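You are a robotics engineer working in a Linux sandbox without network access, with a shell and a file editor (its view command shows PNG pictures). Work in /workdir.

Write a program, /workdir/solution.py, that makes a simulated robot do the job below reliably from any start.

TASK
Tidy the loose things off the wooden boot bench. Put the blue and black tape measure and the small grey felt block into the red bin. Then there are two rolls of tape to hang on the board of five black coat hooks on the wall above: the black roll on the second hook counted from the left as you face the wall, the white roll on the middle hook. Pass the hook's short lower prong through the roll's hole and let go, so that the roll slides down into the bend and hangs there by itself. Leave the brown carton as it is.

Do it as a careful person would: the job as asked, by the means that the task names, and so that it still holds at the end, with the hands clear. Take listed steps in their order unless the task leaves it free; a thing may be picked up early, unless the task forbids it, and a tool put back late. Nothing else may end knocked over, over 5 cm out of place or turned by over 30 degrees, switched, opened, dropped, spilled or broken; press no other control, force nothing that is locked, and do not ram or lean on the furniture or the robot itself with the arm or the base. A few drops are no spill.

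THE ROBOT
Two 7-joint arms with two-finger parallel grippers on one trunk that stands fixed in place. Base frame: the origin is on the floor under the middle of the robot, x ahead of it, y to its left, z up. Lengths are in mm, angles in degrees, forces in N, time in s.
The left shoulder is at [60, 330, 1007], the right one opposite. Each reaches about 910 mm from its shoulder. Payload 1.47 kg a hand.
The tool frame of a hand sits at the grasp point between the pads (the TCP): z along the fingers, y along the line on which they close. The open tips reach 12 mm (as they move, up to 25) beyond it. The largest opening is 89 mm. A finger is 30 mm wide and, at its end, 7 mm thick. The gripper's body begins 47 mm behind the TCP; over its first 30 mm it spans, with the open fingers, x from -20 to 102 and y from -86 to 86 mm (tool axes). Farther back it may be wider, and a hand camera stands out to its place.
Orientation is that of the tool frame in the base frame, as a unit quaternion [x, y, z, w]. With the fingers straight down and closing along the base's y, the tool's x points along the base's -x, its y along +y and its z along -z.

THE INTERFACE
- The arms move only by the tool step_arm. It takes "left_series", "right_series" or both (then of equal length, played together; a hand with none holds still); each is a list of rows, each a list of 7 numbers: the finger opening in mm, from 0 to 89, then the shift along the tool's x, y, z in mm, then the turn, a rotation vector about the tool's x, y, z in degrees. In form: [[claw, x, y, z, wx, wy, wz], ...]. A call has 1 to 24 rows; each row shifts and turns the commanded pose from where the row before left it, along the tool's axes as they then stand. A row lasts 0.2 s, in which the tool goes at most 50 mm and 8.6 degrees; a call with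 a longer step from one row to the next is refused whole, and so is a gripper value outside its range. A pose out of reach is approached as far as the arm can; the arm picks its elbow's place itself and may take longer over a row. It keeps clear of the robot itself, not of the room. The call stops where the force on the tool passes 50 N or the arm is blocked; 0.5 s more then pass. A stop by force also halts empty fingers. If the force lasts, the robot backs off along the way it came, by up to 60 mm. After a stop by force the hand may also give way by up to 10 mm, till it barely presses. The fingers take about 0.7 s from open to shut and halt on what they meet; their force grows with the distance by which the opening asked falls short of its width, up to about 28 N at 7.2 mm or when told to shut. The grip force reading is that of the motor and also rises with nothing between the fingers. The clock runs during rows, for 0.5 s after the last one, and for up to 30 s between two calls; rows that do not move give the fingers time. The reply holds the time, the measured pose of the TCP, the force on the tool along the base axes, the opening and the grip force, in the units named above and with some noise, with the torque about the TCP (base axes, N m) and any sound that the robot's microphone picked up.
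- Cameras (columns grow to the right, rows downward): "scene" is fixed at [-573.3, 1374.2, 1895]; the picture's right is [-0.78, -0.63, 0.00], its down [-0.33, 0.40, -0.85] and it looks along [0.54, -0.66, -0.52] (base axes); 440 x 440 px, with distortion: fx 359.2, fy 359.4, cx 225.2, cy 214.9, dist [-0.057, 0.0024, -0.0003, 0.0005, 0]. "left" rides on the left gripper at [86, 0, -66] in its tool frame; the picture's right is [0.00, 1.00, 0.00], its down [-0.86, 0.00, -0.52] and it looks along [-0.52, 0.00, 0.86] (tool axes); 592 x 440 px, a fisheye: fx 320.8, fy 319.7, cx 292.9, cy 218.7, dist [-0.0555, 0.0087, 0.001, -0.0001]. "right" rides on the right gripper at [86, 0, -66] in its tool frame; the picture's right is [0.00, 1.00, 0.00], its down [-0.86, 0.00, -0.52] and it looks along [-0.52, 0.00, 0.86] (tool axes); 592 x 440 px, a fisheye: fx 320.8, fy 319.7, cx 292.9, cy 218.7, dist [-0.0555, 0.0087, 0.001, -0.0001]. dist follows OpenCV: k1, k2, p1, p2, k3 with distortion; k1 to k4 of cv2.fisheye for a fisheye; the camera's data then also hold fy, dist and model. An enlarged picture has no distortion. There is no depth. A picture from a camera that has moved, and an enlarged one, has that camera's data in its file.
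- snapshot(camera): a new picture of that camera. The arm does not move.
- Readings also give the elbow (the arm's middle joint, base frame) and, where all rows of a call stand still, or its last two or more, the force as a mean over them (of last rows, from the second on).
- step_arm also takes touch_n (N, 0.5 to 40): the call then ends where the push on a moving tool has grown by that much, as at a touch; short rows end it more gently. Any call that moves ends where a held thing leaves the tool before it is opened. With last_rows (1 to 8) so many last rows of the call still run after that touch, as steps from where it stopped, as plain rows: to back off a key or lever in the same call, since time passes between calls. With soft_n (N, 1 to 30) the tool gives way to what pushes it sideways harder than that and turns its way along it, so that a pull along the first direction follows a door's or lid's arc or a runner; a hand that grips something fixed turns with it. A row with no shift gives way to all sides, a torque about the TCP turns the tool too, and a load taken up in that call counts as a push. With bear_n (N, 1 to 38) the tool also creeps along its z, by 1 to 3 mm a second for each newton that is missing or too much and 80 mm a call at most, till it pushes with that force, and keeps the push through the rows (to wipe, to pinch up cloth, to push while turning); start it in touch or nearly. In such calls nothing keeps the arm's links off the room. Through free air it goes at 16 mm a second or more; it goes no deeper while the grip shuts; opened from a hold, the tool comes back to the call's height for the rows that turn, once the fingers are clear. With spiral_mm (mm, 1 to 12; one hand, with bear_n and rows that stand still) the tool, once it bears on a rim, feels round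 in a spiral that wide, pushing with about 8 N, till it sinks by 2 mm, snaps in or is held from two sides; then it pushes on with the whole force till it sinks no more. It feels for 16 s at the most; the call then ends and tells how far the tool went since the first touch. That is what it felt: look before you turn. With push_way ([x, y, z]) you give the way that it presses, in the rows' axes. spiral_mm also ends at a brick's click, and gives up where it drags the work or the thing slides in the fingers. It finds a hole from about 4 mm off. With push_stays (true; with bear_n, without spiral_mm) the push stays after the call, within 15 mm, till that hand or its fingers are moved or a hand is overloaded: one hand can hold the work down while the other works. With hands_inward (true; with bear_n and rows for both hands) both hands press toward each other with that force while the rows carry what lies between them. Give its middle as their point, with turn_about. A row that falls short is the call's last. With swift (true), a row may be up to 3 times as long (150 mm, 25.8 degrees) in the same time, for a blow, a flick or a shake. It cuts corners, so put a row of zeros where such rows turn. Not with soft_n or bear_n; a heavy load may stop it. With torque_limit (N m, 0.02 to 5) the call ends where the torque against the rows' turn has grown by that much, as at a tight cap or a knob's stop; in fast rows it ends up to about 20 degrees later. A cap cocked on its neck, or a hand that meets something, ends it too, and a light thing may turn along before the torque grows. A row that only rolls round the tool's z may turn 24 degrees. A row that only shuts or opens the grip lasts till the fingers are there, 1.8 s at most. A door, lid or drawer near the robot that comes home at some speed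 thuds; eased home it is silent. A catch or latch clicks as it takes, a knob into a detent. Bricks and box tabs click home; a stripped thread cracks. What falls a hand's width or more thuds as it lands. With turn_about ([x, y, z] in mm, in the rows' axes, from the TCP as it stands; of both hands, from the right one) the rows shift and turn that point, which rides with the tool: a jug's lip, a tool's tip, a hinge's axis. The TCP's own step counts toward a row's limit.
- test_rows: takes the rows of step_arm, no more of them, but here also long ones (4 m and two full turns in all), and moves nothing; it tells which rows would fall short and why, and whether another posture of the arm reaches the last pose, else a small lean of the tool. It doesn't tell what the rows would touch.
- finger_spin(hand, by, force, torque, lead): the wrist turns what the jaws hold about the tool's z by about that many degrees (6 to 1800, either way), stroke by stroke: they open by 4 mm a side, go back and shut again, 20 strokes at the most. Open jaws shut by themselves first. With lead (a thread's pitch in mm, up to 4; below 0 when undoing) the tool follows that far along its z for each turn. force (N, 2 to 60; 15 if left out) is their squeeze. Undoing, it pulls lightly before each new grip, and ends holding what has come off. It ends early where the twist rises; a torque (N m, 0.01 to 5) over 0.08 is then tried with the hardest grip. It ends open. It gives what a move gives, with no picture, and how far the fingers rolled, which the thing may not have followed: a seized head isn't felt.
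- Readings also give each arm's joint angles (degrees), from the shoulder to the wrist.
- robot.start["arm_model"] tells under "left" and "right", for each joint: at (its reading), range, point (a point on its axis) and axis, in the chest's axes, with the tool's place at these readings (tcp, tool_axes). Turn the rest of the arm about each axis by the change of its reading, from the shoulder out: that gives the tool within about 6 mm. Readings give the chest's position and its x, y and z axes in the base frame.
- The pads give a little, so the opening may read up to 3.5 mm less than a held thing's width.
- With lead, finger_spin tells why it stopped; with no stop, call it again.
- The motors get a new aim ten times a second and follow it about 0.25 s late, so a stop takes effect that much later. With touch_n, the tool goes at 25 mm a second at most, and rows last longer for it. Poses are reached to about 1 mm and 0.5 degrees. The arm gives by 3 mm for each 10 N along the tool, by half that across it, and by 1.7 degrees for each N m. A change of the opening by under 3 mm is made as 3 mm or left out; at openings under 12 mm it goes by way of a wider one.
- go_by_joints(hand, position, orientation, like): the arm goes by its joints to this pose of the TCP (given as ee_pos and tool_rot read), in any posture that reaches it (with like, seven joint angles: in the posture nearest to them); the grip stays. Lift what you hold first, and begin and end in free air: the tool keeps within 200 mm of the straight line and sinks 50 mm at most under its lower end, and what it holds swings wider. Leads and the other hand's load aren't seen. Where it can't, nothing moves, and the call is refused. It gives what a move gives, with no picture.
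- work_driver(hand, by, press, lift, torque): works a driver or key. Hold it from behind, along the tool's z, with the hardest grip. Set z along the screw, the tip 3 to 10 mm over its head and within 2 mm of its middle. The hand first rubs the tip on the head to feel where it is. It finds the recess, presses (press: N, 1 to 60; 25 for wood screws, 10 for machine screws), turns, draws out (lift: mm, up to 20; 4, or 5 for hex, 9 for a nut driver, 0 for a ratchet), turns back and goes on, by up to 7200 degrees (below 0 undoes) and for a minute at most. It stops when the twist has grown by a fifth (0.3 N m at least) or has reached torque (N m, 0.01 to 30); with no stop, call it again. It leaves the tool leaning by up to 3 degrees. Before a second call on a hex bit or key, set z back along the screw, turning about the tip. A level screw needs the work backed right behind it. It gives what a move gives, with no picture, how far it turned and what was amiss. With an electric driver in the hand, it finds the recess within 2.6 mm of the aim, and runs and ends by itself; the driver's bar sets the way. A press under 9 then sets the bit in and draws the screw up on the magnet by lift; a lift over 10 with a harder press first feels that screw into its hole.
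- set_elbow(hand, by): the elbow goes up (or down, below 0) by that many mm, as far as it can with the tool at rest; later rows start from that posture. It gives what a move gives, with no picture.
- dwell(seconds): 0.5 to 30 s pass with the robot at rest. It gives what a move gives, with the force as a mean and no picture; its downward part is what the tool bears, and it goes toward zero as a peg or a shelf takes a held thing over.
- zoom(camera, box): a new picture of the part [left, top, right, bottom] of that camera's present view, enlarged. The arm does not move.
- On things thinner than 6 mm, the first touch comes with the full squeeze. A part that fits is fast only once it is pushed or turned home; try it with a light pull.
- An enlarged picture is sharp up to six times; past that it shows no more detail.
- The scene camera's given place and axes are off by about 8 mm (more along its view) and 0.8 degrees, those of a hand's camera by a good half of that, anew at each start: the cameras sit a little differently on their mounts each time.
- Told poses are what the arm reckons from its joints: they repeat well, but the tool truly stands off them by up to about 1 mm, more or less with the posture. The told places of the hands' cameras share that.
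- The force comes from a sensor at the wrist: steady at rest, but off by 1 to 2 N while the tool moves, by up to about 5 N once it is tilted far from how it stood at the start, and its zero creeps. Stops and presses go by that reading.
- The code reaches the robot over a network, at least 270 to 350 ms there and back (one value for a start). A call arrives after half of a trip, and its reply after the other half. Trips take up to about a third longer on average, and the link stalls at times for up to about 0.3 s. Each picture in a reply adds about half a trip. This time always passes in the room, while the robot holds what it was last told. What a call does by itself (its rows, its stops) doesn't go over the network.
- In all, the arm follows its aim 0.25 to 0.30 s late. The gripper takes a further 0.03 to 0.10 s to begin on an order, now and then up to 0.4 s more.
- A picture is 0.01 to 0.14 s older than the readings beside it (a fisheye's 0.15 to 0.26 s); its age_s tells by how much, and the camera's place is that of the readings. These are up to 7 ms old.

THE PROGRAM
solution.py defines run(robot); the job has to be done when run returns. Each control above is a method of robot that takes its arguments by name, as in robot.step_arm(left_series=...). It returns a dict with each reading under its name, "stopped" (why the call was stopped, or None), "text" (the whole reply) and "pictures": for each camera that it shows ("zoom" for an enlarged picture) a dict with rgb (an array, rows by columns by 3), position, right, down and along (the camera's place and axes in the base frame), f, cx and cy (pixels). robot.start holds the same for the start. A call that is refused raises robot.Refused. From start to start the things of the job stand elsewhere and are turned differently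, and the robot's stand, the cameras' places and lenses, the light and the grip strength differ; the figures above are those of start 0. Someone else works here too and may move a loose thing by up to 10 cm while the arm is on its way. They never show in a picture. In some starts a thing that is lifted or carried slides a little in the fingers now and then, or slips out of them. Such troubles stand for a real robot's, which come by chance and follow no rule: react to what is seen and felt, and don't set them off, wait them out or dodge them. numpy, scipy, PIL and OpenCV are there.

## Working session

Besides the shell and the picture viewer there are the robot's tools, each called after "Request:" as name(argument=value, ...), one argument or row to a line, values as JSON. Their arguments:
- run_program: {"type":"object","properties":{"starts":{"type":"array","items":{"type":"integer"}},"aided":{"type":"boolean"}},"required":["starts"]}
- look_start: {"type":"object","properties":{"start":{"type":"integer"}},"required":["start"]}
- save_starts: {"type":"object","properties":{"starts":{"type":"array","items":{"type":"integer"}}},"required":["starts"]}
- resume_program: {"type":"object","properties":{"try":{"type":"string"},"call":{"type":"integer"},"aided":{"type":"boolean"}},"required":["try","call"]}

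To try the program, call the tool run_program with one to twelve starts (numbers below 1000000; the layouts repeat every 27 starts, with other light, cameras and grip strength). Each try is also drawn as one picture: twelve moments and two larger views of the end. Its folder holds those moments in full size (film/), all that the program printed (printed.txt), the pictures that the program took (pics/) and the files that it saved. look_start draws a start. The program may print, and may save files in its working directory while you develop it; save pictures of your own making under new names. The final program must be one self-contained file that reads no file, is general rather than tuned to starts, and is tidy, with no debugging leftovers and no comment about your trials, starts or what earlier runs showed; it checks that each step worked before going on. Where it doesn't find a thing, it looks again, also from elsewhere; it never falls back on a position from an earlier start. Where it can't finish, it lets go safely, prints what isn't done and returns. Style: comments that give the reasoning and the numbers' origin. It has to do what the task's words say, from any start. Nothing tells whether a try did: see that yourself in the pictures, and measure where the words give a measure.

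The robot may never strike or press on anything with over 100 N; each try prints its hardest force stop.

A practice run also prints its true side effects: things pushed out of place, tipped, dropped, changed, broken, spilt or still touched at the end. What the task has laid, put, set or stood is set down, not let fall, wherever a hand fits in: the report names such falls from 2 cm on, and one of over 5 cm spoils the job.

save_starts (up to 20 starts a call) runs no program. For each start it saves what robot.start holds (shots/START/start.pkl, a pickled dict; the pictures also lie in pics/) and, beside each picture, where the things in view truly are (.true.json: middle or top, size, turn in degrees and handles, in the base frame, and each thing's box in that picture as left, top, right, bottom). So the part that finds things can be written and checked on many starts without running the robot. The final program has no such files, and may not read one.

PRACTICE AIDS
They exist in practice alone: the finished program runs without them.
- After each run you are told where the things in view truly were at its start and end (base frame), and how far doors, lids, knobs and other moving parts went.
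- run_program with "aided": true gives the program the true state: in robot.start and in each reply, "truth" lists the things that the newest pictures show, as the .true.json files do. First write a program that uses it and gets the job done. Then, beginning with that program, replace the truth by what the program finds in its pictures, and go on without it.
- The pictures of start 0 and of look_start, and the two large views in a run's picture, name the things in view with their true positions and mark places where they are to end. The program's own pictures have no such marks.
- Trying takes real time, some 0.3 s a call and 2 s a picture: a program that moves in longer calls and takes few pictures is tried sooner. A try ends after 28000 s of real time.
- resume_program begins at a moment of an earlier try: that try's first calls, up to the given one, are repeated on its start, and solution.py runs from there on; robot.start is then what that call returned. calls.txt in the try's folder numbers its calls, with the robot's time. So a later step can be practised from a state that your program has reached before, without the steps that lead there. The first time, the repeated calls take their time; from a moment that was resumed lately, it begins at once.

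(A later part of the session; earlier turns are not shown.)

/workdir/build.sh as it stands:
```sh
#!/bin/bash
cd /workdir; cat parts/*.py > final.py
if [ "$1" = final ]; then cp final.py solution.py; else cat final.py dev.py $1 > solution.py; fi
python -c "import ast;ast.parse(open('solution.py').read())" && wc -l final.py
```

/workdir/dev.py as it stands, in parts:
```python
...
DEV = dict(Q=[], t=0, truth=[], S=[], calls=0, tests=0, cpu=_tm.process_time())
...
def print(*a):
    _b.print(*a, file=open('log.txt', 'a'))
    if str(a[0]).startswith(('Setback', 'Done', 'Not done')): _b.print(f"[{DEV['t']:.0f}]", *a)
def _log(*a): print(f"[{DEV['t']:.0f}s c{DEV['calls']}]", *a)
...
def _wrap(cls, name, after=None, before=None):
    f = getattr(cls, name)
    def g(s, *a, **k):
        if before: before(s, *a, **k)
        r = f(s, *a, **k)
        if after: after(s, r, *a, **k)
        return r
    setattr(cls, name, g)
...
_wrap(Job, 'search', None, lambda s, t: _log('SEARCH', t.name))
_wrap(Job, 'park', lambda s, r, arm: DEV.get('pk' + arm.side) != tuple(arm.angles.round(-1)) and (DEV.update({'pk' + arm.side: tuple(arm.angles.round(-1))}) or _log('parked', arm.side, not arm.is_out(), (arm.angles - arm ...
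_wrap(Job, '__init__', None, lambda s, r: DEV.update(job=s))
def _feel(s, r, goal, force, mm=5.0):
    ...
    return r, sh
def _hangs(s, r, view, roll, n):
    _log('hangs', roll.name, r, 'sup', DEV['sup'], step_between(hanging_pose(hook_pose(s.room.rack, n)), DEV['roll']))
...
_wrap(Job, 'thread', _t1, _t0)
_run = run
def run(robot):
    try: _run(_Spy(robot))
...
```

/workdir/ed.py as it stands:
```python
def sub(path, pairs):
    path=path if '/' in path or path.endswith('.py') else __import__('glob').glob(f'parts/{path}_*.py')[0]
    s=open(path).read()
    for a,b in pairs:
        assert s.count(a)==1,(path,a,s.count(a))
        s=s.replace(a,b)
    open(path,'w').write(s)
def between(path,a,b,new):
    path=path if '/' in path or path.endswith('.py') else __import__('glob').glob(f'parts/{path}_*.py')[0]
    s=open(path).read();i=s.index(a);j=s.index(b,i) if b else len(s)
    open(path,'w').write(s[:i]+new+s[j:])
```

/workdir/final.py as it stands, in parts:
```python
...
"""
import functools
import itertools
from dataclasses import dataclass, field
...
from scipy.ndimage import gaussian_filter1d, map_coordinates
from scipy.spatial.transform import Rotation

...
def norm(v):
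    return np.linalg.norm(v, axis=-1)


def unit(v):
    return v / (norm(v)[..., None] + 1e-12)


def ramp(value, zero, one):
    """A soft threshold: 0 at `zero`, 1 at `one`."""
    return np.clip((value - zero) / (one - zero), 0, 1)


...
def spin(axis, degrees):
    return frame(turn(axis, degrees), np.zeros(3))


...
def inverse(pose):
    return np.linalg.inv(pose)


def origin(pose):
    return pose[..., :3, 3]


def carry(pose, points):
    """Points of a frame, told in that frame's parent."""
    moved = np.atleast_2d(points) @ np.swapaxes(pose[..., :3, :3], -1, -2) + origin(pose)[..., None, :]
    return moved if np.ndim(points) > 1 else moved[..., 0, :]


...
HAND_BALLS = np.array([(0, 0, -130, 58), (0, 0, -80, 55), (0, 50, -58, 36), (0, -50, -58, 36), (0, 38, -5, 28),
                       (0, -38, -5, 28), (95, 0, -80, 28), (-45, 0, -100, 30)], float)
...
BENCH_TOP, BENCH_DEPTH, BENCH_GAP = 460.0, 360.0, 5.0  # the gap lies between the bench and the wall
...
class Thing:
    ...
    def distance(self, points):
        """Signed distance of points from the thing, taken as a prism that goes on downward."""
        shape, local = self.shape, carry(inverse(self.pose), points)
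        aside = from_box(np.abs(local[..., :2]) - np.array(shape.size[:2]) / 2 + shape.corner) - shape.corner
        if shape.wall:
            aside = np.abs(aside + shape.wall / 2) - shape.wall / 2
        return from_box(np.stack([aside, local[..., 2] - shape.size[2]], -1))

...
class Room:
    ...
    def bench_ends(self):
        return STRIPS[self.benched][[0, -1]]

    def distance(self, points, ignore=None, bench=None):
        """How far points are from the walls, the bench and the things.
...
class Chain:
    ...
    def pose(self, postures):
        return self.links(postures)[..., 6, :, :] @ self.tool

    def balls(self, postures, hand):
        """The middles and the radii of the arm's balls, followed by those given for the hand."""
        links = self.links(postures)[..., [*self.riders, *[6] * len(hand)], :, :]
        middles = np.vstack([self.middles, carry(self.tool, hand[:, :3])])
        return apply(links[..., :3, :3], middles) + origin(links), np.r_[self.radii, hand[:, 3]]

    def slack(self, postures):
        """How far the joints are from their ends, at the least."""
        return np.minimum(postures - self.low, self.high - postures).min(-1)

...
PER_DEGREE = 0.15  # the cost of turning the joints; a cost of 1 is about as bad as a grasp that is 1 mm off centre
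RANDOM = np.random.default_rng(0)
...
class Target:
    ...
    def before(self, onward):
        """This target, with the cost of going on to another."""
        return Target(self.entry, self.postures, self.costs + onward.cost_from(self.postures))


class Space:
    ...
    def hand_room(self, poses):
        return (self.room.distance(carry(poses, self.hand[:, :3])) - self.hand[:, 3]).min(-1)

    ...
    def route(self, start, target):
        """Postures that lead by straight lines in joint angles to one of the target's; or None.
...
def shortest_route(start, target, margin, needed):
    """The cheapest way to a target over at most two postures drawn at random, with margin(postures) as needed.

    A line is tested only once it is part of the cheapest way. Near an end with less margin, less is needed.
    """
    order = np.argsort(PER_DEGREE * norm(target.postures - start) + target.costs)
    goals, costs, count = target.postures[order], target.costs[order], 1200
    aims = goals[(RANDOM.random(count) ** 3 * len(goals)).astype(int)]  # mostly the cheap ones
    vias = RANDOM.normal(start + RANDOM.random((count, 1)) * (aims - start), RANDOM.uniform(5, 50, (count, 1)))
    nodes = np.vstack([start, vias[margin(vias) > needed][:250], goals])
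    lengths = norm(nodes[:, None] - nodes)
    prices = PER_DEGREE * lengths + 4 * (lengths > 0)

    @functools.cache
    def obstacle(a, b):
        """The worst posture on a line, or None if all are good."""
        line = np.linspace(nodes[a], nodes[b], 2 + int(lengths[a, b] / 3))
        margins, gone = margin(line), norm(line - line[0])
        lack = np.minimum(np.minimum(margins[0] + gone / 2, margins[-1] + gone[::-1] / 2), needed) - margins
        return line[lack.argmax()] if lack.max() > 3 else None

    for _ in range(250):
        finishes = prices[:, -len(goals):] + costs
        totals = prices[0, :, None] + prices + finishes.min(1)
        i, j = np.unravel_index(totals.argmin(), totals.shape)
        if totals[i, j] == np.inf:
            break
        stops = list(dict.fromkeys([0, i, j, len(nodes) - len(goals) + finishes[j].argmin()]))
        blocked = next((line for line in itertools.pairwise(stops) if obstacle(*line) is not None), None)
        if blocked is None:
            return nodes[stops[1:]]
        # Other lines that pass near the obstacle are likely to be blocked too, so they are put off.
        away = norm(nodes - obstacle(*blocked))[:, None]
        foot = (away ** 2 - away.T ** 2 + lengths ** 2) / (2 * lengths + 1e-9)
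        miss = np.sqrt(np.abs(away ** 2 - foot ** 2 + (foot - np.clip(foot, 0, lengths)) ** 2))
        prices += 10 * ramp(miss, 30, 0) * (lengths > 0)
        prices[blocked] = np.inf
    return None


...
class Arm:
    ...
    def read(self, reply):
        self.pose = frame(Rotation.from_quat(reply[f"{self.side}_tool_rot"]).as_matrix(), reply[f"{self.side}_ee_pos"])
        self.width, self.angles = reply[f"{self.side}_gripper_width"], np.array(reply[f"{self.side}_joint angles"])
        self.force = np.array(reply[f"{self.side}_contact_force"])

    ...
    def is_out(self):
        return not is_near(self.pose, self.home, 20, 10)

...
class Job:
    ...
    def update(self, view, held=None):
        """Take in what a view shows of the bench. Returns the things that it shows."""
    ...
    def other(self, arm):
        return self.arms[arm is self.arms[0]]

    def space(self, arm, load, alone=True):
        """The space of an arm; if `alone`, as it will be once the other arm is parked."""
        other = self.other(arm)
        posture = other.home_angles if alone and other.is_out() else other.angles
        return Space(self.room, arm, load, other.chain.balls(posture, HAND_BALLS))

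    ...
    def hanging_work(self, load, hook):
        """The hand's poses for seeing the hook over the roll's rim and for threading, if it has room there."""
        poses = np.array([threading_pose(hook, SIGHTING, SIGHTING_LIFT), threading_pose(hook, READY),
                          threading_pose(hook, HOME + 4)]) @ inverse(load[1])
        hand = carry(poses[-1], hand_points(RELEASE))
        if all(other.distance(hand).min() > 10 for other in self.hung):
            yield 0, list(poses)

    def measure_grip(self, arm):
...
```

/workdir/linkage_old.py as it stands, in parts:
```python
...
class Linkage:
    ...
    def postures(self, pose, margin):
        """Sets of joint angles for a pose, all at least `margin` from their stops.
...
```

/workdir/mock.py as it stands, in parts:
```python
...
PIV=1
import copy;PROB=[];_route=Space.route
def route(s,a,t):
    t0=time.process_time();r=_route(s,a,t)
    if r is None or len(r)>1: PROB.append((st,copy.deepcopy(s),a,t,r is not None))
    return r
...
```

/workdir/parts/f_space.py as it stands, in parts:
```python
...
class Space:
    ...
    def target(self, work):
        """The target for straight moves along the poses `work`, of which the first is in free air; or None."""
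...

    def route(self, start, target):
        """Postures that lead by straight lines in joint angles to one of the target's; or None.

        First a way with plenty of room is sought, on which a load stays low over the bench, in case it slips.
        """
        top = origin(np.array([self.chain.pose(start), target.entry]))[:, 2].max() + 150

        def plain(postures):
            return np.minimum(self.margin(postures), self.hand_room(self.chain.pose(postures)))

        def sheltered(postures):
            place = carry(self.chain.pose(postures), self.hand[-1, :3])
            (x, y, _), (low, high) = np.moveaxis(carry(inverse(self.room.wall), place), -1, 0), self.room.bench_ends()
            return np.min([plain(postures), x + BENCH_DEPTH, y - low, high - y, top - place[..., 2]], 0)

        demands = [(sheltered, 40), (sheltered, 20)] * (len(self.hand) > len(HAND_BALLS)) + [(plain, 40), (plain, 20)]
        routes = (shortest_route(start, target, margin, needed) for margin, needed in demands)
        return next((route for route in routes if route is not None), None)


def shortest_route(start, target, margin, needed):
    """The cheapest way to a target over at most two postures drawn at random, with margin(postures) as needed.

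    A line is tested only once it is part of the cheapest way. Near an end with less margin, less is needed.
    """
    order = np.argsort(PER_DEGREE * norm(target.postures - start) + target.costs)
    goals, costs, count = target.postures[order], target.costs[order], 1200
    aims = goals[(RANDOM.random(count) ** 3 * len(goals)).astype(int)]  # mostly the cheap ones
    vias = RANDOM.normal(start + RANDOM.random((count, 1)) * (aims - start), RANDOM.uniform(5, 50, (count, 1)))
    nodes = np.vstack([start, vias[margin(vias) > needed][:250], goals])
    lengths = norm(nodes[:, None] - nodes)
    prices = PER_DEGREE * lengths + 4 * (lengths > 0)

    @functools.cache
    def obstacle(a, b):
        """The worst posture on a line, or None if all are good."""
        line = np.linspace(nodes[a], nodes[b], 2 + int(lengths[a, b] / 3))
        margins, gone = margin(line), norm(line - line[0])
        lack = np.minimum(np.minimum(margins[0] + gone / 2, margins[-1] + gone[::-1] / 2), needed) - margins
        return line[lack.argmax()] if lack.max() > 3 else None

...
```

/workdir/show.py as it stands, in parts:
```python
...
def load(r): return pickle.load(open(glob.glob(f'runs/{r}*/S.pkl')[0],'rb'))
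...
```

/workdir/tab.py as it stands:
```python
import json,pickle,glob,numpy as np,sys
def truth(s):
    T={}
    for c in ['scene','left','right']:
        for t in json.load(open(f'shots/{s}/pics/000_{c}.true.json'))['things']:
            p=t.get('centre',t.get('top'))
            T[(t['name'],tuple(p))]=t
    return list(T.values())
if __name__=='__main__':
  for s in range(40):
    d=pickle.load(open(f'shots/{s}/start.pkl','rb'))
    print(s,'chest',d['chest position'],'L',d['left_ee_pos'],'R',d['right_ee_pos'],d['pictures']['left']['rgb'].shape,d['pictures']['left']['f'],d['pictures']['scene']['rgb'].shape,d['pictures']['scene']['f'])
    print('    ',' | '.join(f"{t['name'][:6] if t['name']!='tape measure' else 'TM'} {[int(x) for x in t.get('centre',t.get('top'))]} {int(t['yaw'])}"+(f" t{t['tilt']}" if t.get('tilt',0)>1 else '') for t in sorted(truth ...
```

```bash
cd /workdir && python mock.py [17,16] -v | grep -n -B8 -A6 -E "False|margin -" | cut -c1-150 | head -90; python mock.py [0] -v | tail -62 | cut -c1-150
```

```text
82-      swing left [139.   8. -97.  74. -14.  63.   9.] [ 486.  -60. 1359.] margin 59
83-      swing left [125.  -6. -81.  80. -17.  78. -27.] [ 506.   23. 1248.] margin 72
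84-      swing left [112. -21. -65.  86. -21.  94. -63.] [ 469.  113. 1206.] margin 84
85-      swing left [ 99. -36. -48.  91. -26. 109. -99.] [ 408.  215. 1212.] margin 78
86-      swing left [  86.  -51.  -32.   97.  -30.  124. -135.] [ 327.  330. 1230.] margin 64
87-    travel left [ 327.  330. 1230.] True cpu 0.1
88-17 ok [] t 283 swings [30, 3] low 5 cpu 13 out [0, 0] ta:r0 ta:r0 fe:r22 fe:r21 bl:l0 bl:l0 wh:l0 wh:l0
89-  plan tape measure right lean 20 yaw 179 cost 16 onward 93 0.0 cpu 0.2
90:      swing right [  55.  -20.  -28.  107.  -20.   97. -147.] [ 422. -259. 1133.] margin -10
91-      swing right [  49.    0.  -28.  114.  -19.   77. -143.] [ 485. -244.  985.] margin 63
92-      swing right [  44.   20.  -28.  122.  -19.   58. -139.] [ 492. -284.  817.] margin 63
93-      swing right [  39.   40.  -27.  129.  -19.   39. -134.] [ 430. -363.  667.] margin 63
94-      swing right [  39.   53.  -15.  114.  -23.   -3. -124.] [570. -93. 618.] margin 85
95-    travel right [610. -93. 618.] True cpu 0.1
96-  plan tape measure right lean 20 yaw 179 cost 15 onward 93 0.0 cpu 0.2
      swing left [ 95. -84.  64. 150. -93.  80.  30.] [-175.  253. 1362.] margin 76
      swing left [ 98. -81.  78. 147. -86.  56.  27.] [-321.  217. 1226.] margin 85
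      swing left [101. -78.  92. 144. -80.  32.  25.] [-413.  257. 1028.] margin 93
      swing left [103. -76. 105. 142. -72.   7.  22.] [-410.  362.  816.] margin 97
      swing left [106. -73. 119. 139. -66. -16.  19.] [-301.  503.  649.] margin 48
      swing left [109. -69. 132. 136. -60. -39.  17.] [-111.  637.  574.] margin 38
      swing left [111. -66. 146. 134. -53. -63.  14.] [101. 727. 608.] margin 59
    travel left [101. 727. 608.] True cpu 0.2
  plan black roll left lean 30 yaw 0 cost 0 onward 50 0.0 cpu 0.1
    travel left [101. 730. 608.] True cpu 0.0
      rows left 23 [101. 730. 493.] margin 52
      rows left 8 [101. 730. 608.] margin 52
      swing left [113. -25. 137. 158. -86. -36.  -4.] [109. 624. 728.] margin 49
      swing left [125.   1. 126. 152. -63. -10.  -3.] [ 19. 778. 860.] margin 49
      swing left [134.  27. 118. 147. -40.  16.  -2.] [-46. 794. 955.] margin 77
      swing left [152.  79. 100. 136.   6.  70.  -1.] [  64.  672. 1055.] margin 61
      swing left [148.  71. 126. 121.   5.  59. -15.] [  -5.  721. 1254.] margin 61
      swing left [144.  63. 151. 107.   4.  47. -29.] [  30.  642. 1500.] margin 63
    travel left [  44.  657. 1500.] True cpu 1.2
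    travel left [  85.  698. 1546.] True cpu 0.0
    travel left [  85.  698. 1546.] True cpu 0.0
      rows left 14 [ 125.  738. 1510.] margin 61
      rows left 9 [  89.  702. 1519.] margin 61
    travel left [  73.  625. 1500.] True cpu 0.0
  plan white roll left lean 30 yaw 45 cost 14 onward 35 0.0 cpu 1.6
    travel left [277. 600. 608.] False cpu 3.6
  plan white roll left lean 30 yaw 45 cost 14 onward 35 0.0 cpu 1.7
    travel left [277. 600. 608.] False cpu 3.7
  plan white roll left lean 45 yaw -90 cost 72 onward 53 0.0 cpu 1.7
      swing left [118.  49. 149. 118.  -7.  44. -16.] [ -53.  735. 1341.] margin 48
      swing left [ 94.  35. 142. 125. -20.  45.  -6.] [-251.  692. 1166.] margin 68
      swing left [ 95.  14. 144. 127. -37.  25.  -5.] [-246.  790. 1085.] margin 75
      swing left [ 96.  -6. 146. 130. -54.   5.  -4.] [-178.  857.  948.] margin 79
      swing left [ 98. -27. 147. 132. -71. -14.  -3.] [-71. 829. 772.] margin 76
      swing left [ 98. -48. 149. 134. -88. -34.  -2.] [ 38. 681. 632.] margin 70
      swing left [ 110.  -74.  156.  107. -115.  -66.  -13.] [201. 574. 607.] margin 49
    travel left [201. 574. 607.] True cpu 0.7
  plan white roll left lean 45 yaw -90 cost 72 onward 53 0.0 cpu 0.3
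    travel left [201. 573. 607.] True cpu 0.0
      rows left 23 [201. 573. 492.] margin 36
      rows left 8 [201. 573. 607.] margin 36
      swing left [  88.  -76.  131.   76. -113.  -71.   -1.] [-104.  775.  667.] margin 44
      swing left [  85.  -77.  115.   83. -111.  -51.    4.] [-333.  719.  690.] margin 50
      swing left [  81.  -77.   99.   89. -110.  -29.   11.] [-527.  605.  820.] margin 70
      swing left [  78.  -77.   84.   96. -110.   -8.   17.] [-622.  460. 1033.] margin 89
      swing left [  74.  -77.   69.  103. -109.   13.   23.] [-580.  331. 1276.] margin 94
      swing left [  70.  -79.   53.  109. -107.   34.   29.] [-415.  266. 1483.] margin 91
      swing left [  67.  -78.   38.  116. -107.   55.   35.] [-183.  281. 1596.] margin 88
      swing left [  64.  -78.   23.  122. -107.   78.   41.] [  40.  361. 1595.] margin 87
      swing left [  60.  -78.    7.  129. -105.   98.   47.] [ 189.  483. 1498.] margin 84
    travel left [ 204.  497. 1498.] True cpu 3.1
    travel left [ 249.  542. 1541.] True cpu 0.0
    travel left [ 249.  542. 1541.] True cpu 0.0
      rows left 14 [ 288.  582. 1506.] margin 86
      rows left 10 [ 249.  542. 1495.] margin 84
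    travel left [ 172.  526. 1500.] True cpu 0.0
      swing left [ 51. -59.   6. 119. -79.  98.   5.] [ 290.  381. 1439.] margin 81
      swing left [ 45. -45.   4. 124. -64.  91. -30.] [ 380.  288. 1306.] margin 87
      swing left [ 53. -43. -13. 112. -42. 103. -90.] [ 364.  329. 1251.] margin 83
      swing left [  63.  -41.  -29.   99.  -21.  117. -150.] [ 327.  330. 1229.] margin 59
    travel left [ 327.  330. 1230.] True cpu 0.1
0 ok [] t 286 swings [31, 15] low 29 cpu 27 out [0, 0] ta:l0 ta:l0 fe:l10 fe:l10 bl:l0 bl:l0 wh:l14 x wh:l14 x wh:l72 wh:l72
```

```bash
cd /workdir && python - <<'E'
from ed import *
sub('f',[('''        finishes = prices[:, -len(goals):] + costs
        totals = prices[0, :, None] + prices + finishes.min(1)
        i, j = np.unravel_index(totals.argmin(), totals.shape)
        if totals[i, j] == np.inf:
            break
        stops = list(dict.fromkeys([0, i, j, len(nodes) - len(goals) + finishes[j].argmin()]))
''','''        totals, before = dijkstra(prices, indices=0, return_predecessors=True)
        stops = [len(nodes) - len(goals) + (totals[-len(goals):] + costs).argmin()]
        if totals[stops[0]] == np.inf:
            break
        while stops[0]:
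            stops.insert(0, before[stops[0]])
'''),("over at most two postures drawn at random","over postures drawn at random"),
("    prices = PER_DEGREE * lengths + 4 * (lengths > 0)\n","    prices = PER_DEGREE * lengths + 4  # each stop costs a little\n"),
("ramp(miss, 30, 0) * (lengths > 0)","ramp(miss, 30, 0)")])
sub('a',[("from scipy.spatial","from scipy.sparse.csgraph import dijkstra\nfrom scipy.spatial")])
sub('mock.py',[("if r is None or len(r)>1:","if r is None or len(r)>2 or time.process_time()-t0>1.5:")])
E
./build.sh final; (python mock.py "[0,12,15,17]*3" -p /tmp/p1.pkl > /tmp/m1.txt 2>&1 & python mock.py "[22,11,26,0,17,23]*2" -p /tmp/p2.pkl > /tmp/m2.txt 2>&1; wait; cat /tmp/m1.txt /tmp/m2.txt)
```

```text
1578 final.py
0 ok [] t 286 swings [31, 15] low 29 cpu 30 out [0, 0] ta:l0 ta:l0 fe:l10 fe:l10 bl:l0 bl:l0 wh:l14 x wh:l14 x wh:l72 wh:l72
12 ok [] t 272 swings [29, 0] low 16 cpu 11 out [0, 0] ta:l83 ta:l86 fe:l38 fe:l38 bl:l0 bl:l0 wh:l27 wh:l27
15 ok [] t 276 swings [29, 8] low 33 cpu 11 out [0, 0] ta:l0 ta:l0 fe:l0 fe:l0 bl:l0 bl:l0 wh:l18 wh:l18
17 ok [] t 289 swings [30, 11] low 20 cpu 15 out [0, 0] ta:r0 ta:r0 fe:r23 fe:r20 bl:l0 bl:l0 wh:l0 wh:l0
0 ok [] t 286 swings [30, 16] low 29 cpu 45 out [0, 0] ta:l0 ta:l0 fe:l0 fe:l10 bl:l0 bl:l0 wh:l14 x wh:l14 x wh:l72 x wh:l14 x wh:l72 wh:l72
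12 ok [] t 293 swings [33, 9] low 15 cpu 14 out [0, 0] ta:l83 ta:l84 fe:l37 fe:l37 bl:l0 bl:l0 wh:l14 wh:l14
15 ok [] t 283 swings [34, 10] low 33 cpu 13 out [0, 0] ta:l0 ta:l0 fe:l0 fe:l0 bl:l0 bl:l0 wh:l14 wh:l14
Setback: the hook is out of reach, as the roll now sits in the fingers.
17 ok [] t 332 swings [28, 14] low 17 cpu 15 out [0, 0] ta:r0 ta:r0 fe:r22 fe:r23 bl:l0 bl:l0 wh:l0 wh:l0 x wh:l0 wh:l0
0 ok [] t 288 swings [32, 15] low 29 cpu 33 out [0, 0] ta:l0 ta:l0 fe:l10 fe:l10 bl:l0 bl:l0 wh:l14 x wh:l14 x wh:l72 wh:l72
12 ok [] t 295 swings [31, 12] low 18 cpu 13 out [0, 0] ta:l83 ta:l72 fe:l38 fe:l38 bl:l0 bl:l0 wh:l14 wh:l14
15 ok [] t 272 swings [26, 4] low 28 cpu 9 out [0, 0] ta:l0 ta:l0 fe:l0 fe:l0 bl:l0 bl:l0 wh:l18 wh:l18
17 ok [] t 279 swings [28, 7] low 17 cpu 14 out [0, 0] ta:r0 ta:r0 fe:r21 fe:r18 bl:l0 bl:l0 wh:l0 wh:l0
22 ok [] t 265 swings [26, 2] low 4 cpu 12 out [0, 0] ta:r0 ta:r0 fe:r22 fe:r12 bl:r14 bl:r14 wh:r0 wh:r0
Setback: the hook is out of reach, as the roll now sits in the fingers.
11 ok [] t 336 swings [33, 21] low 13 cpu 11 out [0, 0] ta:r0 ta:r0 fe:r37 fe:r37 bl:l0 bl:l0 x bl:l0 bl:l0 wh:l0 wh:l0
26 ok [] t 285 swings [33, 6] low 27 cpu 8 out [0, 0] ta:r50 ta:r46 fe:r0 fe:r0 bl:l0 bl:l0 wh:r0 wh:r0
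0 ok [] t 285 swings [31, 14] low 29 cpu 44 out [0, 0] ta:l0 ta:l0 fe:l10 fe:l10 bl:l0 bl:l0 wh:l14 x wh:l14 x wh:l72 x wh:l14 x wh:l72 wh:l72
Setback: the hook is out of reach, as the roll now sits in the fingers.
17 ok [] t 332 swings [30, 13] low 13 cpu 16 out [0, 0] ta:r0 ta:r0 fe:r17 fe:r22 bl:l0 bl:l0 wh:l0 wh:l0 x wh:l0 wh:l45
23 ok [] t 286 swings [35, 4] low 8 cpu 15 out [0, 0] ta:l12 ta:l12 fe:r6 fe:r10 bl:l0 bl:l0 wh:l0 wh:l0
Setback: the hook is out of reach, as the roll now sits in the fingers.
22 ok [] t 315 swings [27, 4] low 26 cpu 13 out [0, 0] ta:r0 ta:r0 fe:r12 fe:r12 bl:r14 bl:r14 x bl:r0 bl:r0 wh:r0 wh:r0
Setback: the hook is out of reach, as the roll now sits in the fingers.
11 ok [] t 342 swings [33, 23] low 3 cpu 12 out [0, 0] ta:r0 ta:r0 fe:r37 fe:r37 bl:l0 bl:l0 x bl:l0 bl:l0 wh:l0 wh:l0
26 ok [] t 288 swings [34, 5] low 20 cpu 9 out [0, 0] ta:r50 ta:r42 fe:r0 fe:r0 bl:l0 bl:l0 wh:r0 wh:r0
0 ok [] t 289 swings [32, 14] low 29 cpu 17 out [0, 0] ta:l0 ta:l0 fe:l0 fe:l0 bl:l0 bl:l0 wh:l18 wh:l14
17 ok [] t 282 swings [30, 3] low 20 cpu 15 out [0, 0] ta:r0 ta:r0 fe:r21 fe:r21 bl:l0 bl:l0 wh:l0 wh:l0
23 ok [] t 281 swings [34, 0] low 5 cpu 10 out [0, 0] ta:l12 ta:l12 fe:r0 fe:r0 bl:l0 bl:l0 wh:l0 wh:l0
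```

```bash
cd /workdir && python - <<'E'
from ed import *
sub('i',[('''        if all(other.distance(hand).min() > 10 for other in self.hung):
            yield 0, list(poses)
''','''        if all(other.distance(hand).min() > 10 for other in self.hung):
            yield 0, [*poses, poses[-1] @ spin(Y, -10)]  # the hand will have to make up for the roll's sagging
''')])
E
./build.sh final; cat > t.py <<'E'
import pickle,sys,time
src=open('final.py').read()
for a,b in eval(sys.argv[1]): assert a in src,a; src=src.replace(a,b)
exec(src)
np.set_printoptions(precision=0,suppress=True,linewidth=220)
P=pickle.load(open('/tmp/p1.pkl','rb'))+pickle.load(open('/tmp/p2.pkl','rb'))
P=[p for p in P if not p[4]]
R=[]
for st,s,a,t,ok in P:
    t0=time.process_time();r=s.route(a,t)
    R.append((r is not None,time.process_time()-t0))
    if r is not None and len(R)<4: print(st,a,r)
R=np.array(R,float);print(sys.argv[1:],'ok',R[:,0].sum(),len(R),'cpu',R[:,1].mean(),R[:,1].max())
E
python t.py "[('uniform(5, 50,','uniform(5, 120,')]" & python t.py "[('uniform(5, 50,','uniform(5, 100,'),('costs[order], 1200','costs[order], 6000'),('[:250]','[:600]'),('range(250)','range(400)')]"; wait
```

```text
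1578 final.py
["[('uniform(5, 50,','uniform(5, 120,')]"] ok 2.0 12 cpu 3.5164673317500004 4.0494114510000045
["[('uniform(5, 50,','uniform(5, 100,'),('costs[order], 1200','costs[order], 6000'),('[:250]','[:600]'),('range(250)','range(400)')]"] ok 1.0 12 cpu 13.497546642749997 15.130324000000002
```

```bash
cd /workdir && cat > t.py <<'E'
import pickle,sys,time
exec(open('final.py').read())
from scipy.spatial.distance import cdist
np.set_printoptions(precision=0,suppress=True,linewidth=220)
P=pickle.load(open('/tmp/p1.pkl','rb'))+pickle.load(open('/tmp/p2.pkl','rb'))
P=[p for p in P if not p[4]]
def rrt(s,a,t,needed=20,N=40,STEP=30):
    margin=lambda q:np.minimum(s.margin(q),s.hand_room(s.chain.pose(q)))
    T=[a[None],t.postures];B=[np.array([-1]),-np.ones(len(t.postures),int)]
    aims=RANDOM.uniform(s.chain.low,s.chain.high,(N,7))
    for it in range(400):
        k=it%2
        near=cdist(aims,T[k]).argmin(1);base=T[k][near];d=norm(aims-base)
        line=base[:,None]+(unit(aims-base)*np.minimum(d,STEP)[:,None])[:,None]*np.linspace(0,1,7)[1:,None]
        ok=(margin(line)>needed).all(1)
        T[k]=np.vstack([T[k],line[ok,-1]]);B[k]=np.r_[B[k],near[ok]]
        hit=ok&(d<=STEP)&(np.arange(len(ok))>=N)
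        if hit.any():
            i=len(T[k])-ok.sum()+np.nonzero(hit[ok])[0][0];j=cdist(T[k][i][None],T[1-k]).argmin()
            def up(k,i):
                o=[]
                while i>=0:o.append(T[k][i]);i=B[k][i]
                return o
            p=up(k,i)[::-1]+up(1-k,j)
            return it,np.array(p if k==0 else p[::-1])
        new=line[ok,-1]
        aims=np.vstack([RANDOM.uniform(s.chain.low,s.chain.high,(N,7)),new])
    return it,None
for st,s,a,t,ok in P:
    t0=time.process_time();it,p=rrt(s,a,t)
    print(st,len(s.hand),a,len(t.costs),it,p is not None and len(p),round(time.process_time()-t0,1))
    if p is not None and st==0 and 'shown' not in dir(): shown=1;print(np.c_[p,origin(s.chain.pose(p))])
E
python t.py
```

```text
0 8 [141.  63. 156. 112.   7.  43. -26.] 76 17 13 0.4
[[ 141.   63.  156.  112.    7.   43.  -26.   73.  625. 1500.]
 [ 130.   53.  136.  117.   -4.   47.  -38.  -79.  752. 1309.]
 [ 127.   43.  113.  118.   -4.   36.  -49. -271.  764. 1161.]
 [ 121.   37.   93.  119.  -20.   43.  -61. -409.  602.  992.]
 [ 121.   30.   75.  124.  -35.   59.  -67. -380.  409.  847.]
 [ 127.   17.   86.  128.  -54.   56.  -81. -392.  497.  908.]
 [ 133.    4.   98.  131.  -72.   53.  -95. -358.  619.  953.]
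 [ 139.   -9.  110.  135.  -91.   49. -108. -260.  744.  954.]
 [ 139.   -9.  110.  135.  -91.   49. -108. -260.  744.  954.]
 [ 144.  -19.  119.  138. -106.   48. -120. -151.  810.  914.]
 [ 150.  -32.  130.  142. -125.   45. -133.  -11.  822.  812.]
 [ 156.  -45.  142.  145. -143.   42. -147.   85.  746.  685.]
 [ 165.  -43.  158.  140. -145.   20. -154.  262.  586.  608.]]
0 8 [141.  63. 156. 112.   7.  43. -26.] 76 12 13 0.3
0 8 [141.  63. 156. 112.   6.  43. -26.] 77 9 12 0.2
0 8 [141.  63. 156. 112.   6.  43. -26.] 77 15 14 0.4
0 8 [141.  63. 156. 112.   6.  43. -26.] 38 8 11 0.2
0 8 [141.  63. 156. 112.   6.  43. -26.] 77 25 23 0.5
0 8 [143.  64. 156. 112.   3.  43. -24.] 77 26 20 0.5
0 8 [143.  64. 156. 112.   3.  43. -24.] 77 11 13 0.3
0 8 [137.  62. 156. 111.  12.  44. -30.] 77 13 13 0.3
0 8 [137.  62. 156. 111.  12.  44. -30.] 77 24 23 0.5
0 8 [137.  62. 156. 111.  12.  44. -30.] 38 9 12 0.3
0 8 [137.  62. 156. 111.  12.  44. -30.] 77 13 14 0.3
```

```bash
cd /workdir && cp parts/f_space.py old/f_space_prm.py && python - <<'E'
from ed import *
between('f','    def route(self',None,'''    def route(self, start, target):
        """Postures that lead by straight lines in joint angles to one of the target's; or None.

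        First a way with plenty of room to one of the cheapest is sought. A load stays low over the bench if it can,
        in case it slips.
        """
        top = origin(np.array([self.chain.pose(start), target.entry]))[:, 2].max() + 150

        def plain(postures):
            return np.minimum(self.margin(postures), self.hand_room(self.chain.pose(postures)))

        def sheltered(postures):
            place = carry(self.chain.pose(postures), self.hand[-1, :3])
            (x, y, _), (low, high) = np.moveaxis(carry(inverse(self.room.wall), place), -1, 0), self.room.bench_ends()
            return np.min([plain(postures), x + BENCH_DEPTH, y - low, high - y, top - place[..., 2]], 0)

        costs = PER_DEGREE * norm(target.postures - start) + target.costs
        margins = (sheltered, plain) if len(self.hand) > len(HAND_BALLS) else (plain,)
        for margin, (needed, dearer, rounds) in itertools.product(margins, ((35, 6, 30), (15, 25, 40), (15, np.inf, 80))):
            def is_free(postures, margin=margin, needed=needed, at_start=margin(start)):
                """Where the arm starts with too little margin, it need only gain some as it goes."""
                return margin(postures) > np.minimum(needed, at_start - 3 + norm(postures - start) / 2)

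            goals = target.postures[(costs < costs.min() + dearer) & is_free(target.postures)]
            path = grow_path(self.chain, start, goals, is_free, rounds) if len(goals) else None
            if path is not None:
                return shortened(path, is_free)[1:]
        return None


def grow_path(chain, start, goals, is_free, rounds):
    """A path from a posture to one of the goals, or None.

    A tree of free postures grows from either end, in turn, toward random postures and toward the other's new tips.
    """
    trees, tips = [[[start]], [[goal] for goal in goals]], goals  # each node is kept as the branch that leads to it
    for side in itertools.islice(itertools.cycle((0, 1)), 2 * rounds):
        nodes = np.array([branch[-1] for branch in trees[side]])
        aims = np.vstack([tips, RANDOM.uniform(chain.low, chain.high, (30, 7))])
        nearest = cdist(aims, nodes).argmin(1)
        away = aims - nodes[nearest]
        steps = nodes[nearest] + np.linspace(0, 1, 9)[1:, None, None] * away * np.minimum(30 / norm(away), 1)[:, None]
        free = is_free(steps).all(0)
        for k in np.flatnonzero((free & (norm(away) <= 30))[:len(tips)]):
            path = trees[side][nearest[k]] + trees[1 - side][k - len(tips)][::-1]
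            return path[::-1] if side else path
        tips = steps[-1, free]
        trees[side] += [trees[side][parent] + [tip] for parent, tip in zip(nearest[free], tips)]
    return None


def shortened(path, is_free):
    """A path with its corners cut, from both ends in turn, and with few stops."""
    def line(a, b, spacing):
        return np.linspace(a, b, 2 + int(norm(b - a) / spacing))

    for spacing in (15, 15, 15, 15, np.inf, np.inf):
        ahead = [path[0], *(point for a, b in itertools.pairwise(path) for point in line(a, b, spacing)[1:])]
        path = [ahead.pop(0)]
        while ahead:
            furthest = next((k for k in range(len(ahead) - 1, 0, -1) if is_free(line(path[-1], ahead[k], 4)).all()), 0)
            path.append(ahead[furthest])
            del ahead[:furthest + 1]
        path.reverse()
    return path
''')
sub('a',[("from scipy.sparse.csgraph import dijkstra\n","from scipy.spatial.distance import cdist\n"),("import functools\n","")])
sub('mock.py',[("    if r is None or len(r)>2 or time.process_time()-t0>1.5: PROB.append((st,copy.deepcopy(s),a,t,r is not None))\n",
"""    if r is not None: STAT.append((norm(np.diff(np.vstack([a,r]),axis=0)).sum(),norm(t.postures-a).min(),len(r),time.process_time()-t0))
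    if r is None: PROB.append((st,copy.deepcopy(s),a,t,r is not None))
"""),("PROB=[];","PROB=[];STAT=[];")])
E
echo "print(np.mean(STAT,0),np.max(STAT,0))" >> mock.py
./build.sh final; (python mock.py "range(0,14)" > /tmp/m1.txt 2>&1 & python mock.py "range(14,27)" > /tmp/m2.txt 2>&1; wait; cat /tmp/m1.txt /tmp/m2.txt)
```

```text
1584 final.py
0 ok [] t 277 swings [29, 10] low 29 cpu 15 out [0, 0] ta:l0 ta:l0 fe:l10 fe:l10 bl:l0 bl:l0 wh:l14 wh:l14
1 ok [] t 282 swings [33, 5] low 34 cpu 19 out [0, 0] ta:r0 ta:r0 fe:r0 fe:r0 bl:l0 bl:l0 wh:l0 wh:l0
2 ok [] t 273 swings [28, 12] low 48 cpu 18 out [0, 0] ta:r0 ta:r0 fe:r25 fe:r25 bl:l0 bl:l0 wh:l0 wh:l0
3 ok [] t 277 swings [27, 10] low 16 cpu 13 out [0, 0] ta:r0 ta:r0 fe:r38 fe:r38 bl:l0 bl:l0 wh:l0 wh:l0
4 ok [] t 272 swings [28, 9] low 34 cpu 14 out [0, 0] ta:r0 ta:r0 fe:r0 fe:r0 bl:l0 bl:l0 wh:l0 wh:l0
5 ok [] t 265 swings [28, 3] low 33 cpu 10 out [0, 0] ta:r0 ta:r0 fe:r22 fe:r22 bl:l0 bl:l0 wh:l0 wh:l0
6 ok [] t 274 swings [29, 7] low 28 cpu 13 out [0, 0] ta:r0 ta:r0 fe:r12 fe:r12 bl:l0 bl:l0 wh:l0 wh:l0
7 ok [] t 280 swings [28, 15] low 11 cpu 11 out [0, 0] ta:r0 ta:r0 fe:r6 fe:r0 bl:l0 bl:l0 wh:l0 wh:l0
8 ok [] t 271 swings [27, 10] low 42 cpu 12 out [0, 0] ta:r0 ta:r0 fe:r6 fe:r6 bl:l0 bl:l0 wh:l0 wh:l0
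9 ok [] t 275 swings [30, 5] low 34 cpu 10 out [0, 0] ta:r0 ta:r0 fe:r38 fe:r38 bl:l0 bl:l0 wh:l0 wh:l0
10 ok [] t 273 swings [28, 10] low 23 cpu 18 out [0, 0] ta:r0 ta:r0 fe:r0 fe:r6 bl:l0 bl:l0 wh:l0 wh:l0
11 ok [] t 269 swings [27, 8] low 30 cpu 13 out [0, 0] ta:r0 ta:r0 fe:r37 fe:r37 bl:l45 bl:l45 wh:l45 wh:l45
12 ok [] t 287 swings [29, 11] low 15 cpu 14 out [0, 0] ta:l83 ta:l71 fe:l38 fe:l32 bl:l0 bl:l0 wh:l14 wh:l14
13 ok [] t 275 swings [28, 6] low 41 cpu 9 out [0, 0] ta:r0 ta:r0 fe:r6 fe:r0 bl:l0 bl:l0 wh:l0 wh:l0
[182.6 151.    2.2   0.4] [326.9 298.2   5.    1. ]
14 ok [] t 270 swings [28, 9] low 50 cpu 17 out [0, 0] ta:r0 ta:r0 fe:r25 fe:r25 bl:l0 bl:l0 wh:l0 wh:l0
15 ok [] t 287 swings [32, 14] low 32 cpu 13 out [0, 0] ta:l0 ta:l0 fe:l0 fe:l0 bl:l0 bl:l0 wh:l9 wh:l9
16 ok [] t 279 swings [30, 8] low -10 cpu 16 out [0, 0] ta:r16 ta:r16 fe:r43 fe:r43 bl:l0 bl:l0 wh:l0 wh:l0
17 ok [] t 297 swings [34, 15] low 35 cpu 19 out [0, 0] ta:r0 ta:r0 fe:r29 fe:r25 bl:l0 bl:l0 wh:r0 wh:r0
18 ok [] t 267 swings [27, 4] low 30 cpu 10 out [0, 0] ta:r0 ta:r0 fe:r0 fe:r0 bl:l0 bl:l0 wh:l0 wh:l0
19 ok [] t 272 swings [29, 9] low 55 cpu 10 out [0, 0] ta:r0 ta:r0 fe:r0 fe:r0 bl:l0 bl:l0 wh:l0 wh:l0
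20 ok [] t 269 swings [28, 6] low 40 cpu 12 out [0, 0] ta:r0 ta:r0 fe:r6 fe:r6 bl:l0 bl:l0 wh:l0 wh:l0
21 ok [] t 274 swings [27, 8] low 31 cpu 16 out [0, 0] ta:r0 ta:r0 fe:r44 fe:r38 bl:l0 bl:l0 wh:l0 wh:l0
22 ok [] t 276 swings [30, 4] low 33 cpu 14 out [0, 0] ta:r0 ta:r0 fe:r12 fe:r12 bl:r77 bl:r70 wh:r0 wh:r0
23 ok [] t 282 swings [34, 2] low 7 cpu 13 out [0, 0] ta:l12 ta:l12 fe:r0 fe:r6 bl:l0 bl:l0 wh:l0 wh:l0
24 ok [] t 332 swings [41, 10] low 41 cpu 23 out [0, 0] ta:r0 ta:r0 NOWAY felt block fe:l44 fe:l44 fe:r0 fe:r0 bl:l0 bl:l0 wh:l0 wh:l0
25 ok [] t 273 swings [25, 9] low 23 cpu 17 out [0, 0] ta:r0 ta:r0 fe:r0 fe:r0 bl:l0 bl:l0 wh:l0 wh:l0
26 ok [] t 284 swings [33, 8] low 41 cpu 12 out [0, 0] ta:r50 ta:r40 fe:r0 fe:r0 bl:l0 bl:l0 wh:r0 wh:r0
[187.9 155.3   2.1   0.4] [314.3 279.6   6.    1.1]
```

```bash
cd /workdir && python - <<'E'
from ed import *
sub('f',[("np.minimum(30 / norm(away), 1)[:, None]","30 / np.maximum(norm(away), 30)[:, None]")])
sub('dev.py',[("def _hangs(s, r, view, roll, n):","def _hangs(s, r, roll, n):"),
("_run = run\n",'''def _parts(sp, q):
    m, r = sp.chain.balls(q, sp.hand); d = sp.room.distance(m) - r
    return f"margin {sp.margin(q).min():.0f} links {d[..., 1:16].min():.0f}@{np.unravel_index(d[..., 1:16].argmin(), d[..., 1:16].shape)[-1] + 1} hand {d[..., 16:].min():.0f} slack {sp.chain.slack(q).min():.0f}"
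_sw = Arm.swing
def _swing(s, q):
    a, n, c = s.angles, len(s.refused), DEV['calls']
    r = _sw(s, q)
    if DEV['calls'] - c == 1:
        sp = DEV['job'].space(s, s.load, False); info = _parts(sp, np.linspace(a, q, 12)) + ' | end ' + _parts(sp, q)
        open('swings.txt', 'a').write(f"c{DEV['calls']} {s.side} {r} off {np.abs(s.angles - q).max():.0f} {info}\\n")
        if not r: _log('SWING FAILED', s.side, a.round(), '->', q.round(), 'now', s.angles.round(), info)
    return r
Arm.swing = _swing
_tv = Job.travel
def _travel(s, arm, work, *a, **k):
    c, t = DEV['calls'], _tm.process_time(); r = _tv(s, arm, work, *a, **k)
    if DEV['calls'] - c != 1: _log('travel', arm.side, r, origin(work[0]).round(), 'calls', DEV['calls'] - c, arm.angles.round(), _parts(s.space(arm, arm.load, False), arm.angles), 'cpu', round(_tm.process_time() - t, 1))
    return r
Job.travel = _travel
_run = run
'''),
("_wrap(Job, 'park', lambda s, r, arm: DEV.get('pk' + arm.side) != tuple(arm.angles.round(-1)) and (DEV.update({'pk' + arm.side: tuple(arm.angles.round(-1))}) or _log('parked', arm.side, not arm.is_out(), (arm.angles - arm.home_angles).round())))\n","")])
E
./build.sh
```

```text
1584 final.py
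```

Request:
run_program(
  starts=[12,16,22],
  aided=true,
)

```text
start 12: the program ran to its end; ended at 423 s after 252 calls; force stops 0; side effects: none; picture: runs/019_start12/film.png
truly, at the start (base frame, mm): tape measure middle [607.0, 320.0, 493.0], turned -75.0 degrees; parts bin middle [509.0, 65.0, 490.0], turned 35.0 degrees; felt block middle [390.0, 519.0, 477.0], turned 139.0 degrees; tape roll middle [134.0, 700.0, 480.0], turned -45.0 degrees; second coat hooks hook top [180.0, 732.0, 1568.0], turned -45.0 degrees; tape roll middle [233.0, 601.0, 480.0], turned -45.0 degrees; third coat hooks hook top [279.0, 633.0, 1568.0], turned -45.0 degrees
truly, at the end (base frame, mm): tape measure middle [511.0, 121.0, 497.0], turned -86.0 degrees; parts bin middle [509.0, 65.0, 490.0], turned 35.0 degrees; felt block middle [513.0, 37.0, 481.0], turned 35.0 degrees; tape roll middle [181.0, 731.0, 1498.0], turned -45.0 degrees; second coat hooks hook top [180.0, 732.0, 1568.0], turned -45.0 degrees; tape roll middle [280.0, 633.0, 1498.0], turned -57.0 degrees; third coat hooks hook top [279.0, 633.0, 1568.0], turned -45.0 degrees
[78] Setback: the felt block slipped out of the fingers.
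[118] Setback: the felt block slipped out of the fingers.
[422] Done.

start 16: the program ran to its end; ended at 293 s after 190 calls; force stops 0; side effects: none; picture: runs/019_start16/film.png
truly, at the start (base frame, mm): tape measure middle [613.0, -96.0, 493.0], turned 179.0 degrees; parts bin middle [539.0, -315.0, 490.0], turned 175.0 degrees; felt block middle [508.0, 219.0, 477.0], turned -178.0 degrees; tape roll middle [540.0, 500.0, 480.0], turned -90.0 degrees; second coat hooks hook top [595.0, 490.0, 1568.0], turned -90.0 degrees; tape roll middle [540.0, 360.0, 480.0], turned -90.0 degrees; third coat hooks hook top [595.0, 350.0, 1568.0], turned -90.0 degrees
truly, at the end (base frame, mm): tape measure middle [533.0, -363.0, 497.0], turned 174.0 degrees; parts bin middle [539.0, -315.0, 490.0], turned 175.0 degrees; felt block middle [508.0, 219.0, 477.0], turned -178.0 degrees; tape roll middle [595.0, 489.0, 1498.0], turned -90.0 degrees; second coat hooks hook top [595.0, 490.0, 1568.0], turned -90.0 degrees; tape roll middle [594.0, 350.0, 1498.0], turned -90.0 degrees; third coat hooks hook top [595.0, 350.0, 1568.0], turned -90.0 degrees
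[60] Setback: no way was found to take the felt block where it belongs.
[60] Setback: no way was found to take the felt block where it belongs.
[60] Setback: no way was found to take the felt block where it belongs.
[60] Setback: no way was found to take the felt block where it belongs.
[60] Setback: no way was found to take the felt block where it belongs.
[60] Setback: no way was found to take the felt block where it belongs.
[60] Setback: no way was found to take the felt block where it belongs.
[293] Not done: the felt block into the bin.

start 22: the program ran to its end; ended at 475 s after 287 calls; force stops 0; side effects: felt block was let fall 3 cm into its place; picture: runs/019_start22/film.png
truly, at the start (base frame, mm): tape measure middle [292.0, -348.0, 493.0], turned 67.0 degrees; parts bin middle [78.0, -671.0, 490.0], turned -49.0 degrees; felt block middle [382.0, -611.0, 477.0], turned 136.0 degrees; tape roll middle [665.0, -240.0, 480.0], turned -135.0 degrees; second coat hooks hook top [697.0, -286.0, 1568.0], turned -135.0 degrees; tape roll middle [566.0, -339.0, 480.0], turned -135.0 degrees; third coat hooks hook top [598.0, -385.0, 1568.0], turned -135.0 degrees
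truly, at the end (base frame, mm): tape measure middle [402.0, -390.0, 476.0], turned 65.0 degrees; parts bin middle [78.0, -671.0, 490.0], turned -49.0 degrees; felt block middle [388.0, -608.0, 477.0], turned 138.0 degrees; tape roll middle [696.0, -285.0, 1500.0], turned -125.0 degrees; second coat hooks hook top [697.0, -286.0, 1568.0], turned -135.0 degrees; tape roll middle [597.0, -384.0, 1498.0], turned -133.0 degrees; third coat hooks hook top [598.0, -385.0, 1568.0], turned -135.0 degrees
[30] Setback: the tape measure slipped out of the fingers.
[111] Setback: the fingers shut to 0 mm on the tape measure.
[150] Setback: the hand touched something on its way down to the tape measure.
[162] Setback: the hand touched something on its way down to the tape measure.
[174] Setback: the hand touched something on its way down to the tape measure.
[186] Setback: the hand touched something on its way down to the tape measure.
[198] Setback: the hand touched something on its way down to the tape measure.
[224] Setback: the felt block slipped out of the fingers.
[234] Setback: no way was found to take the felt block where it belongs.
[234] Setback: no way was found to take the felt block where it belongs.
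[234] Setback: no way was found to take the felt block where it belongs.
[234] Setback: no way was found to take the felt block where it belongs.
[234] Setback: no way was found to take the felt block where it belongs.
[234] Setback: no way was found to take the felt block where it belongs.
[474] Not done: the tape measure into the bin; the felt block into the bin.
```

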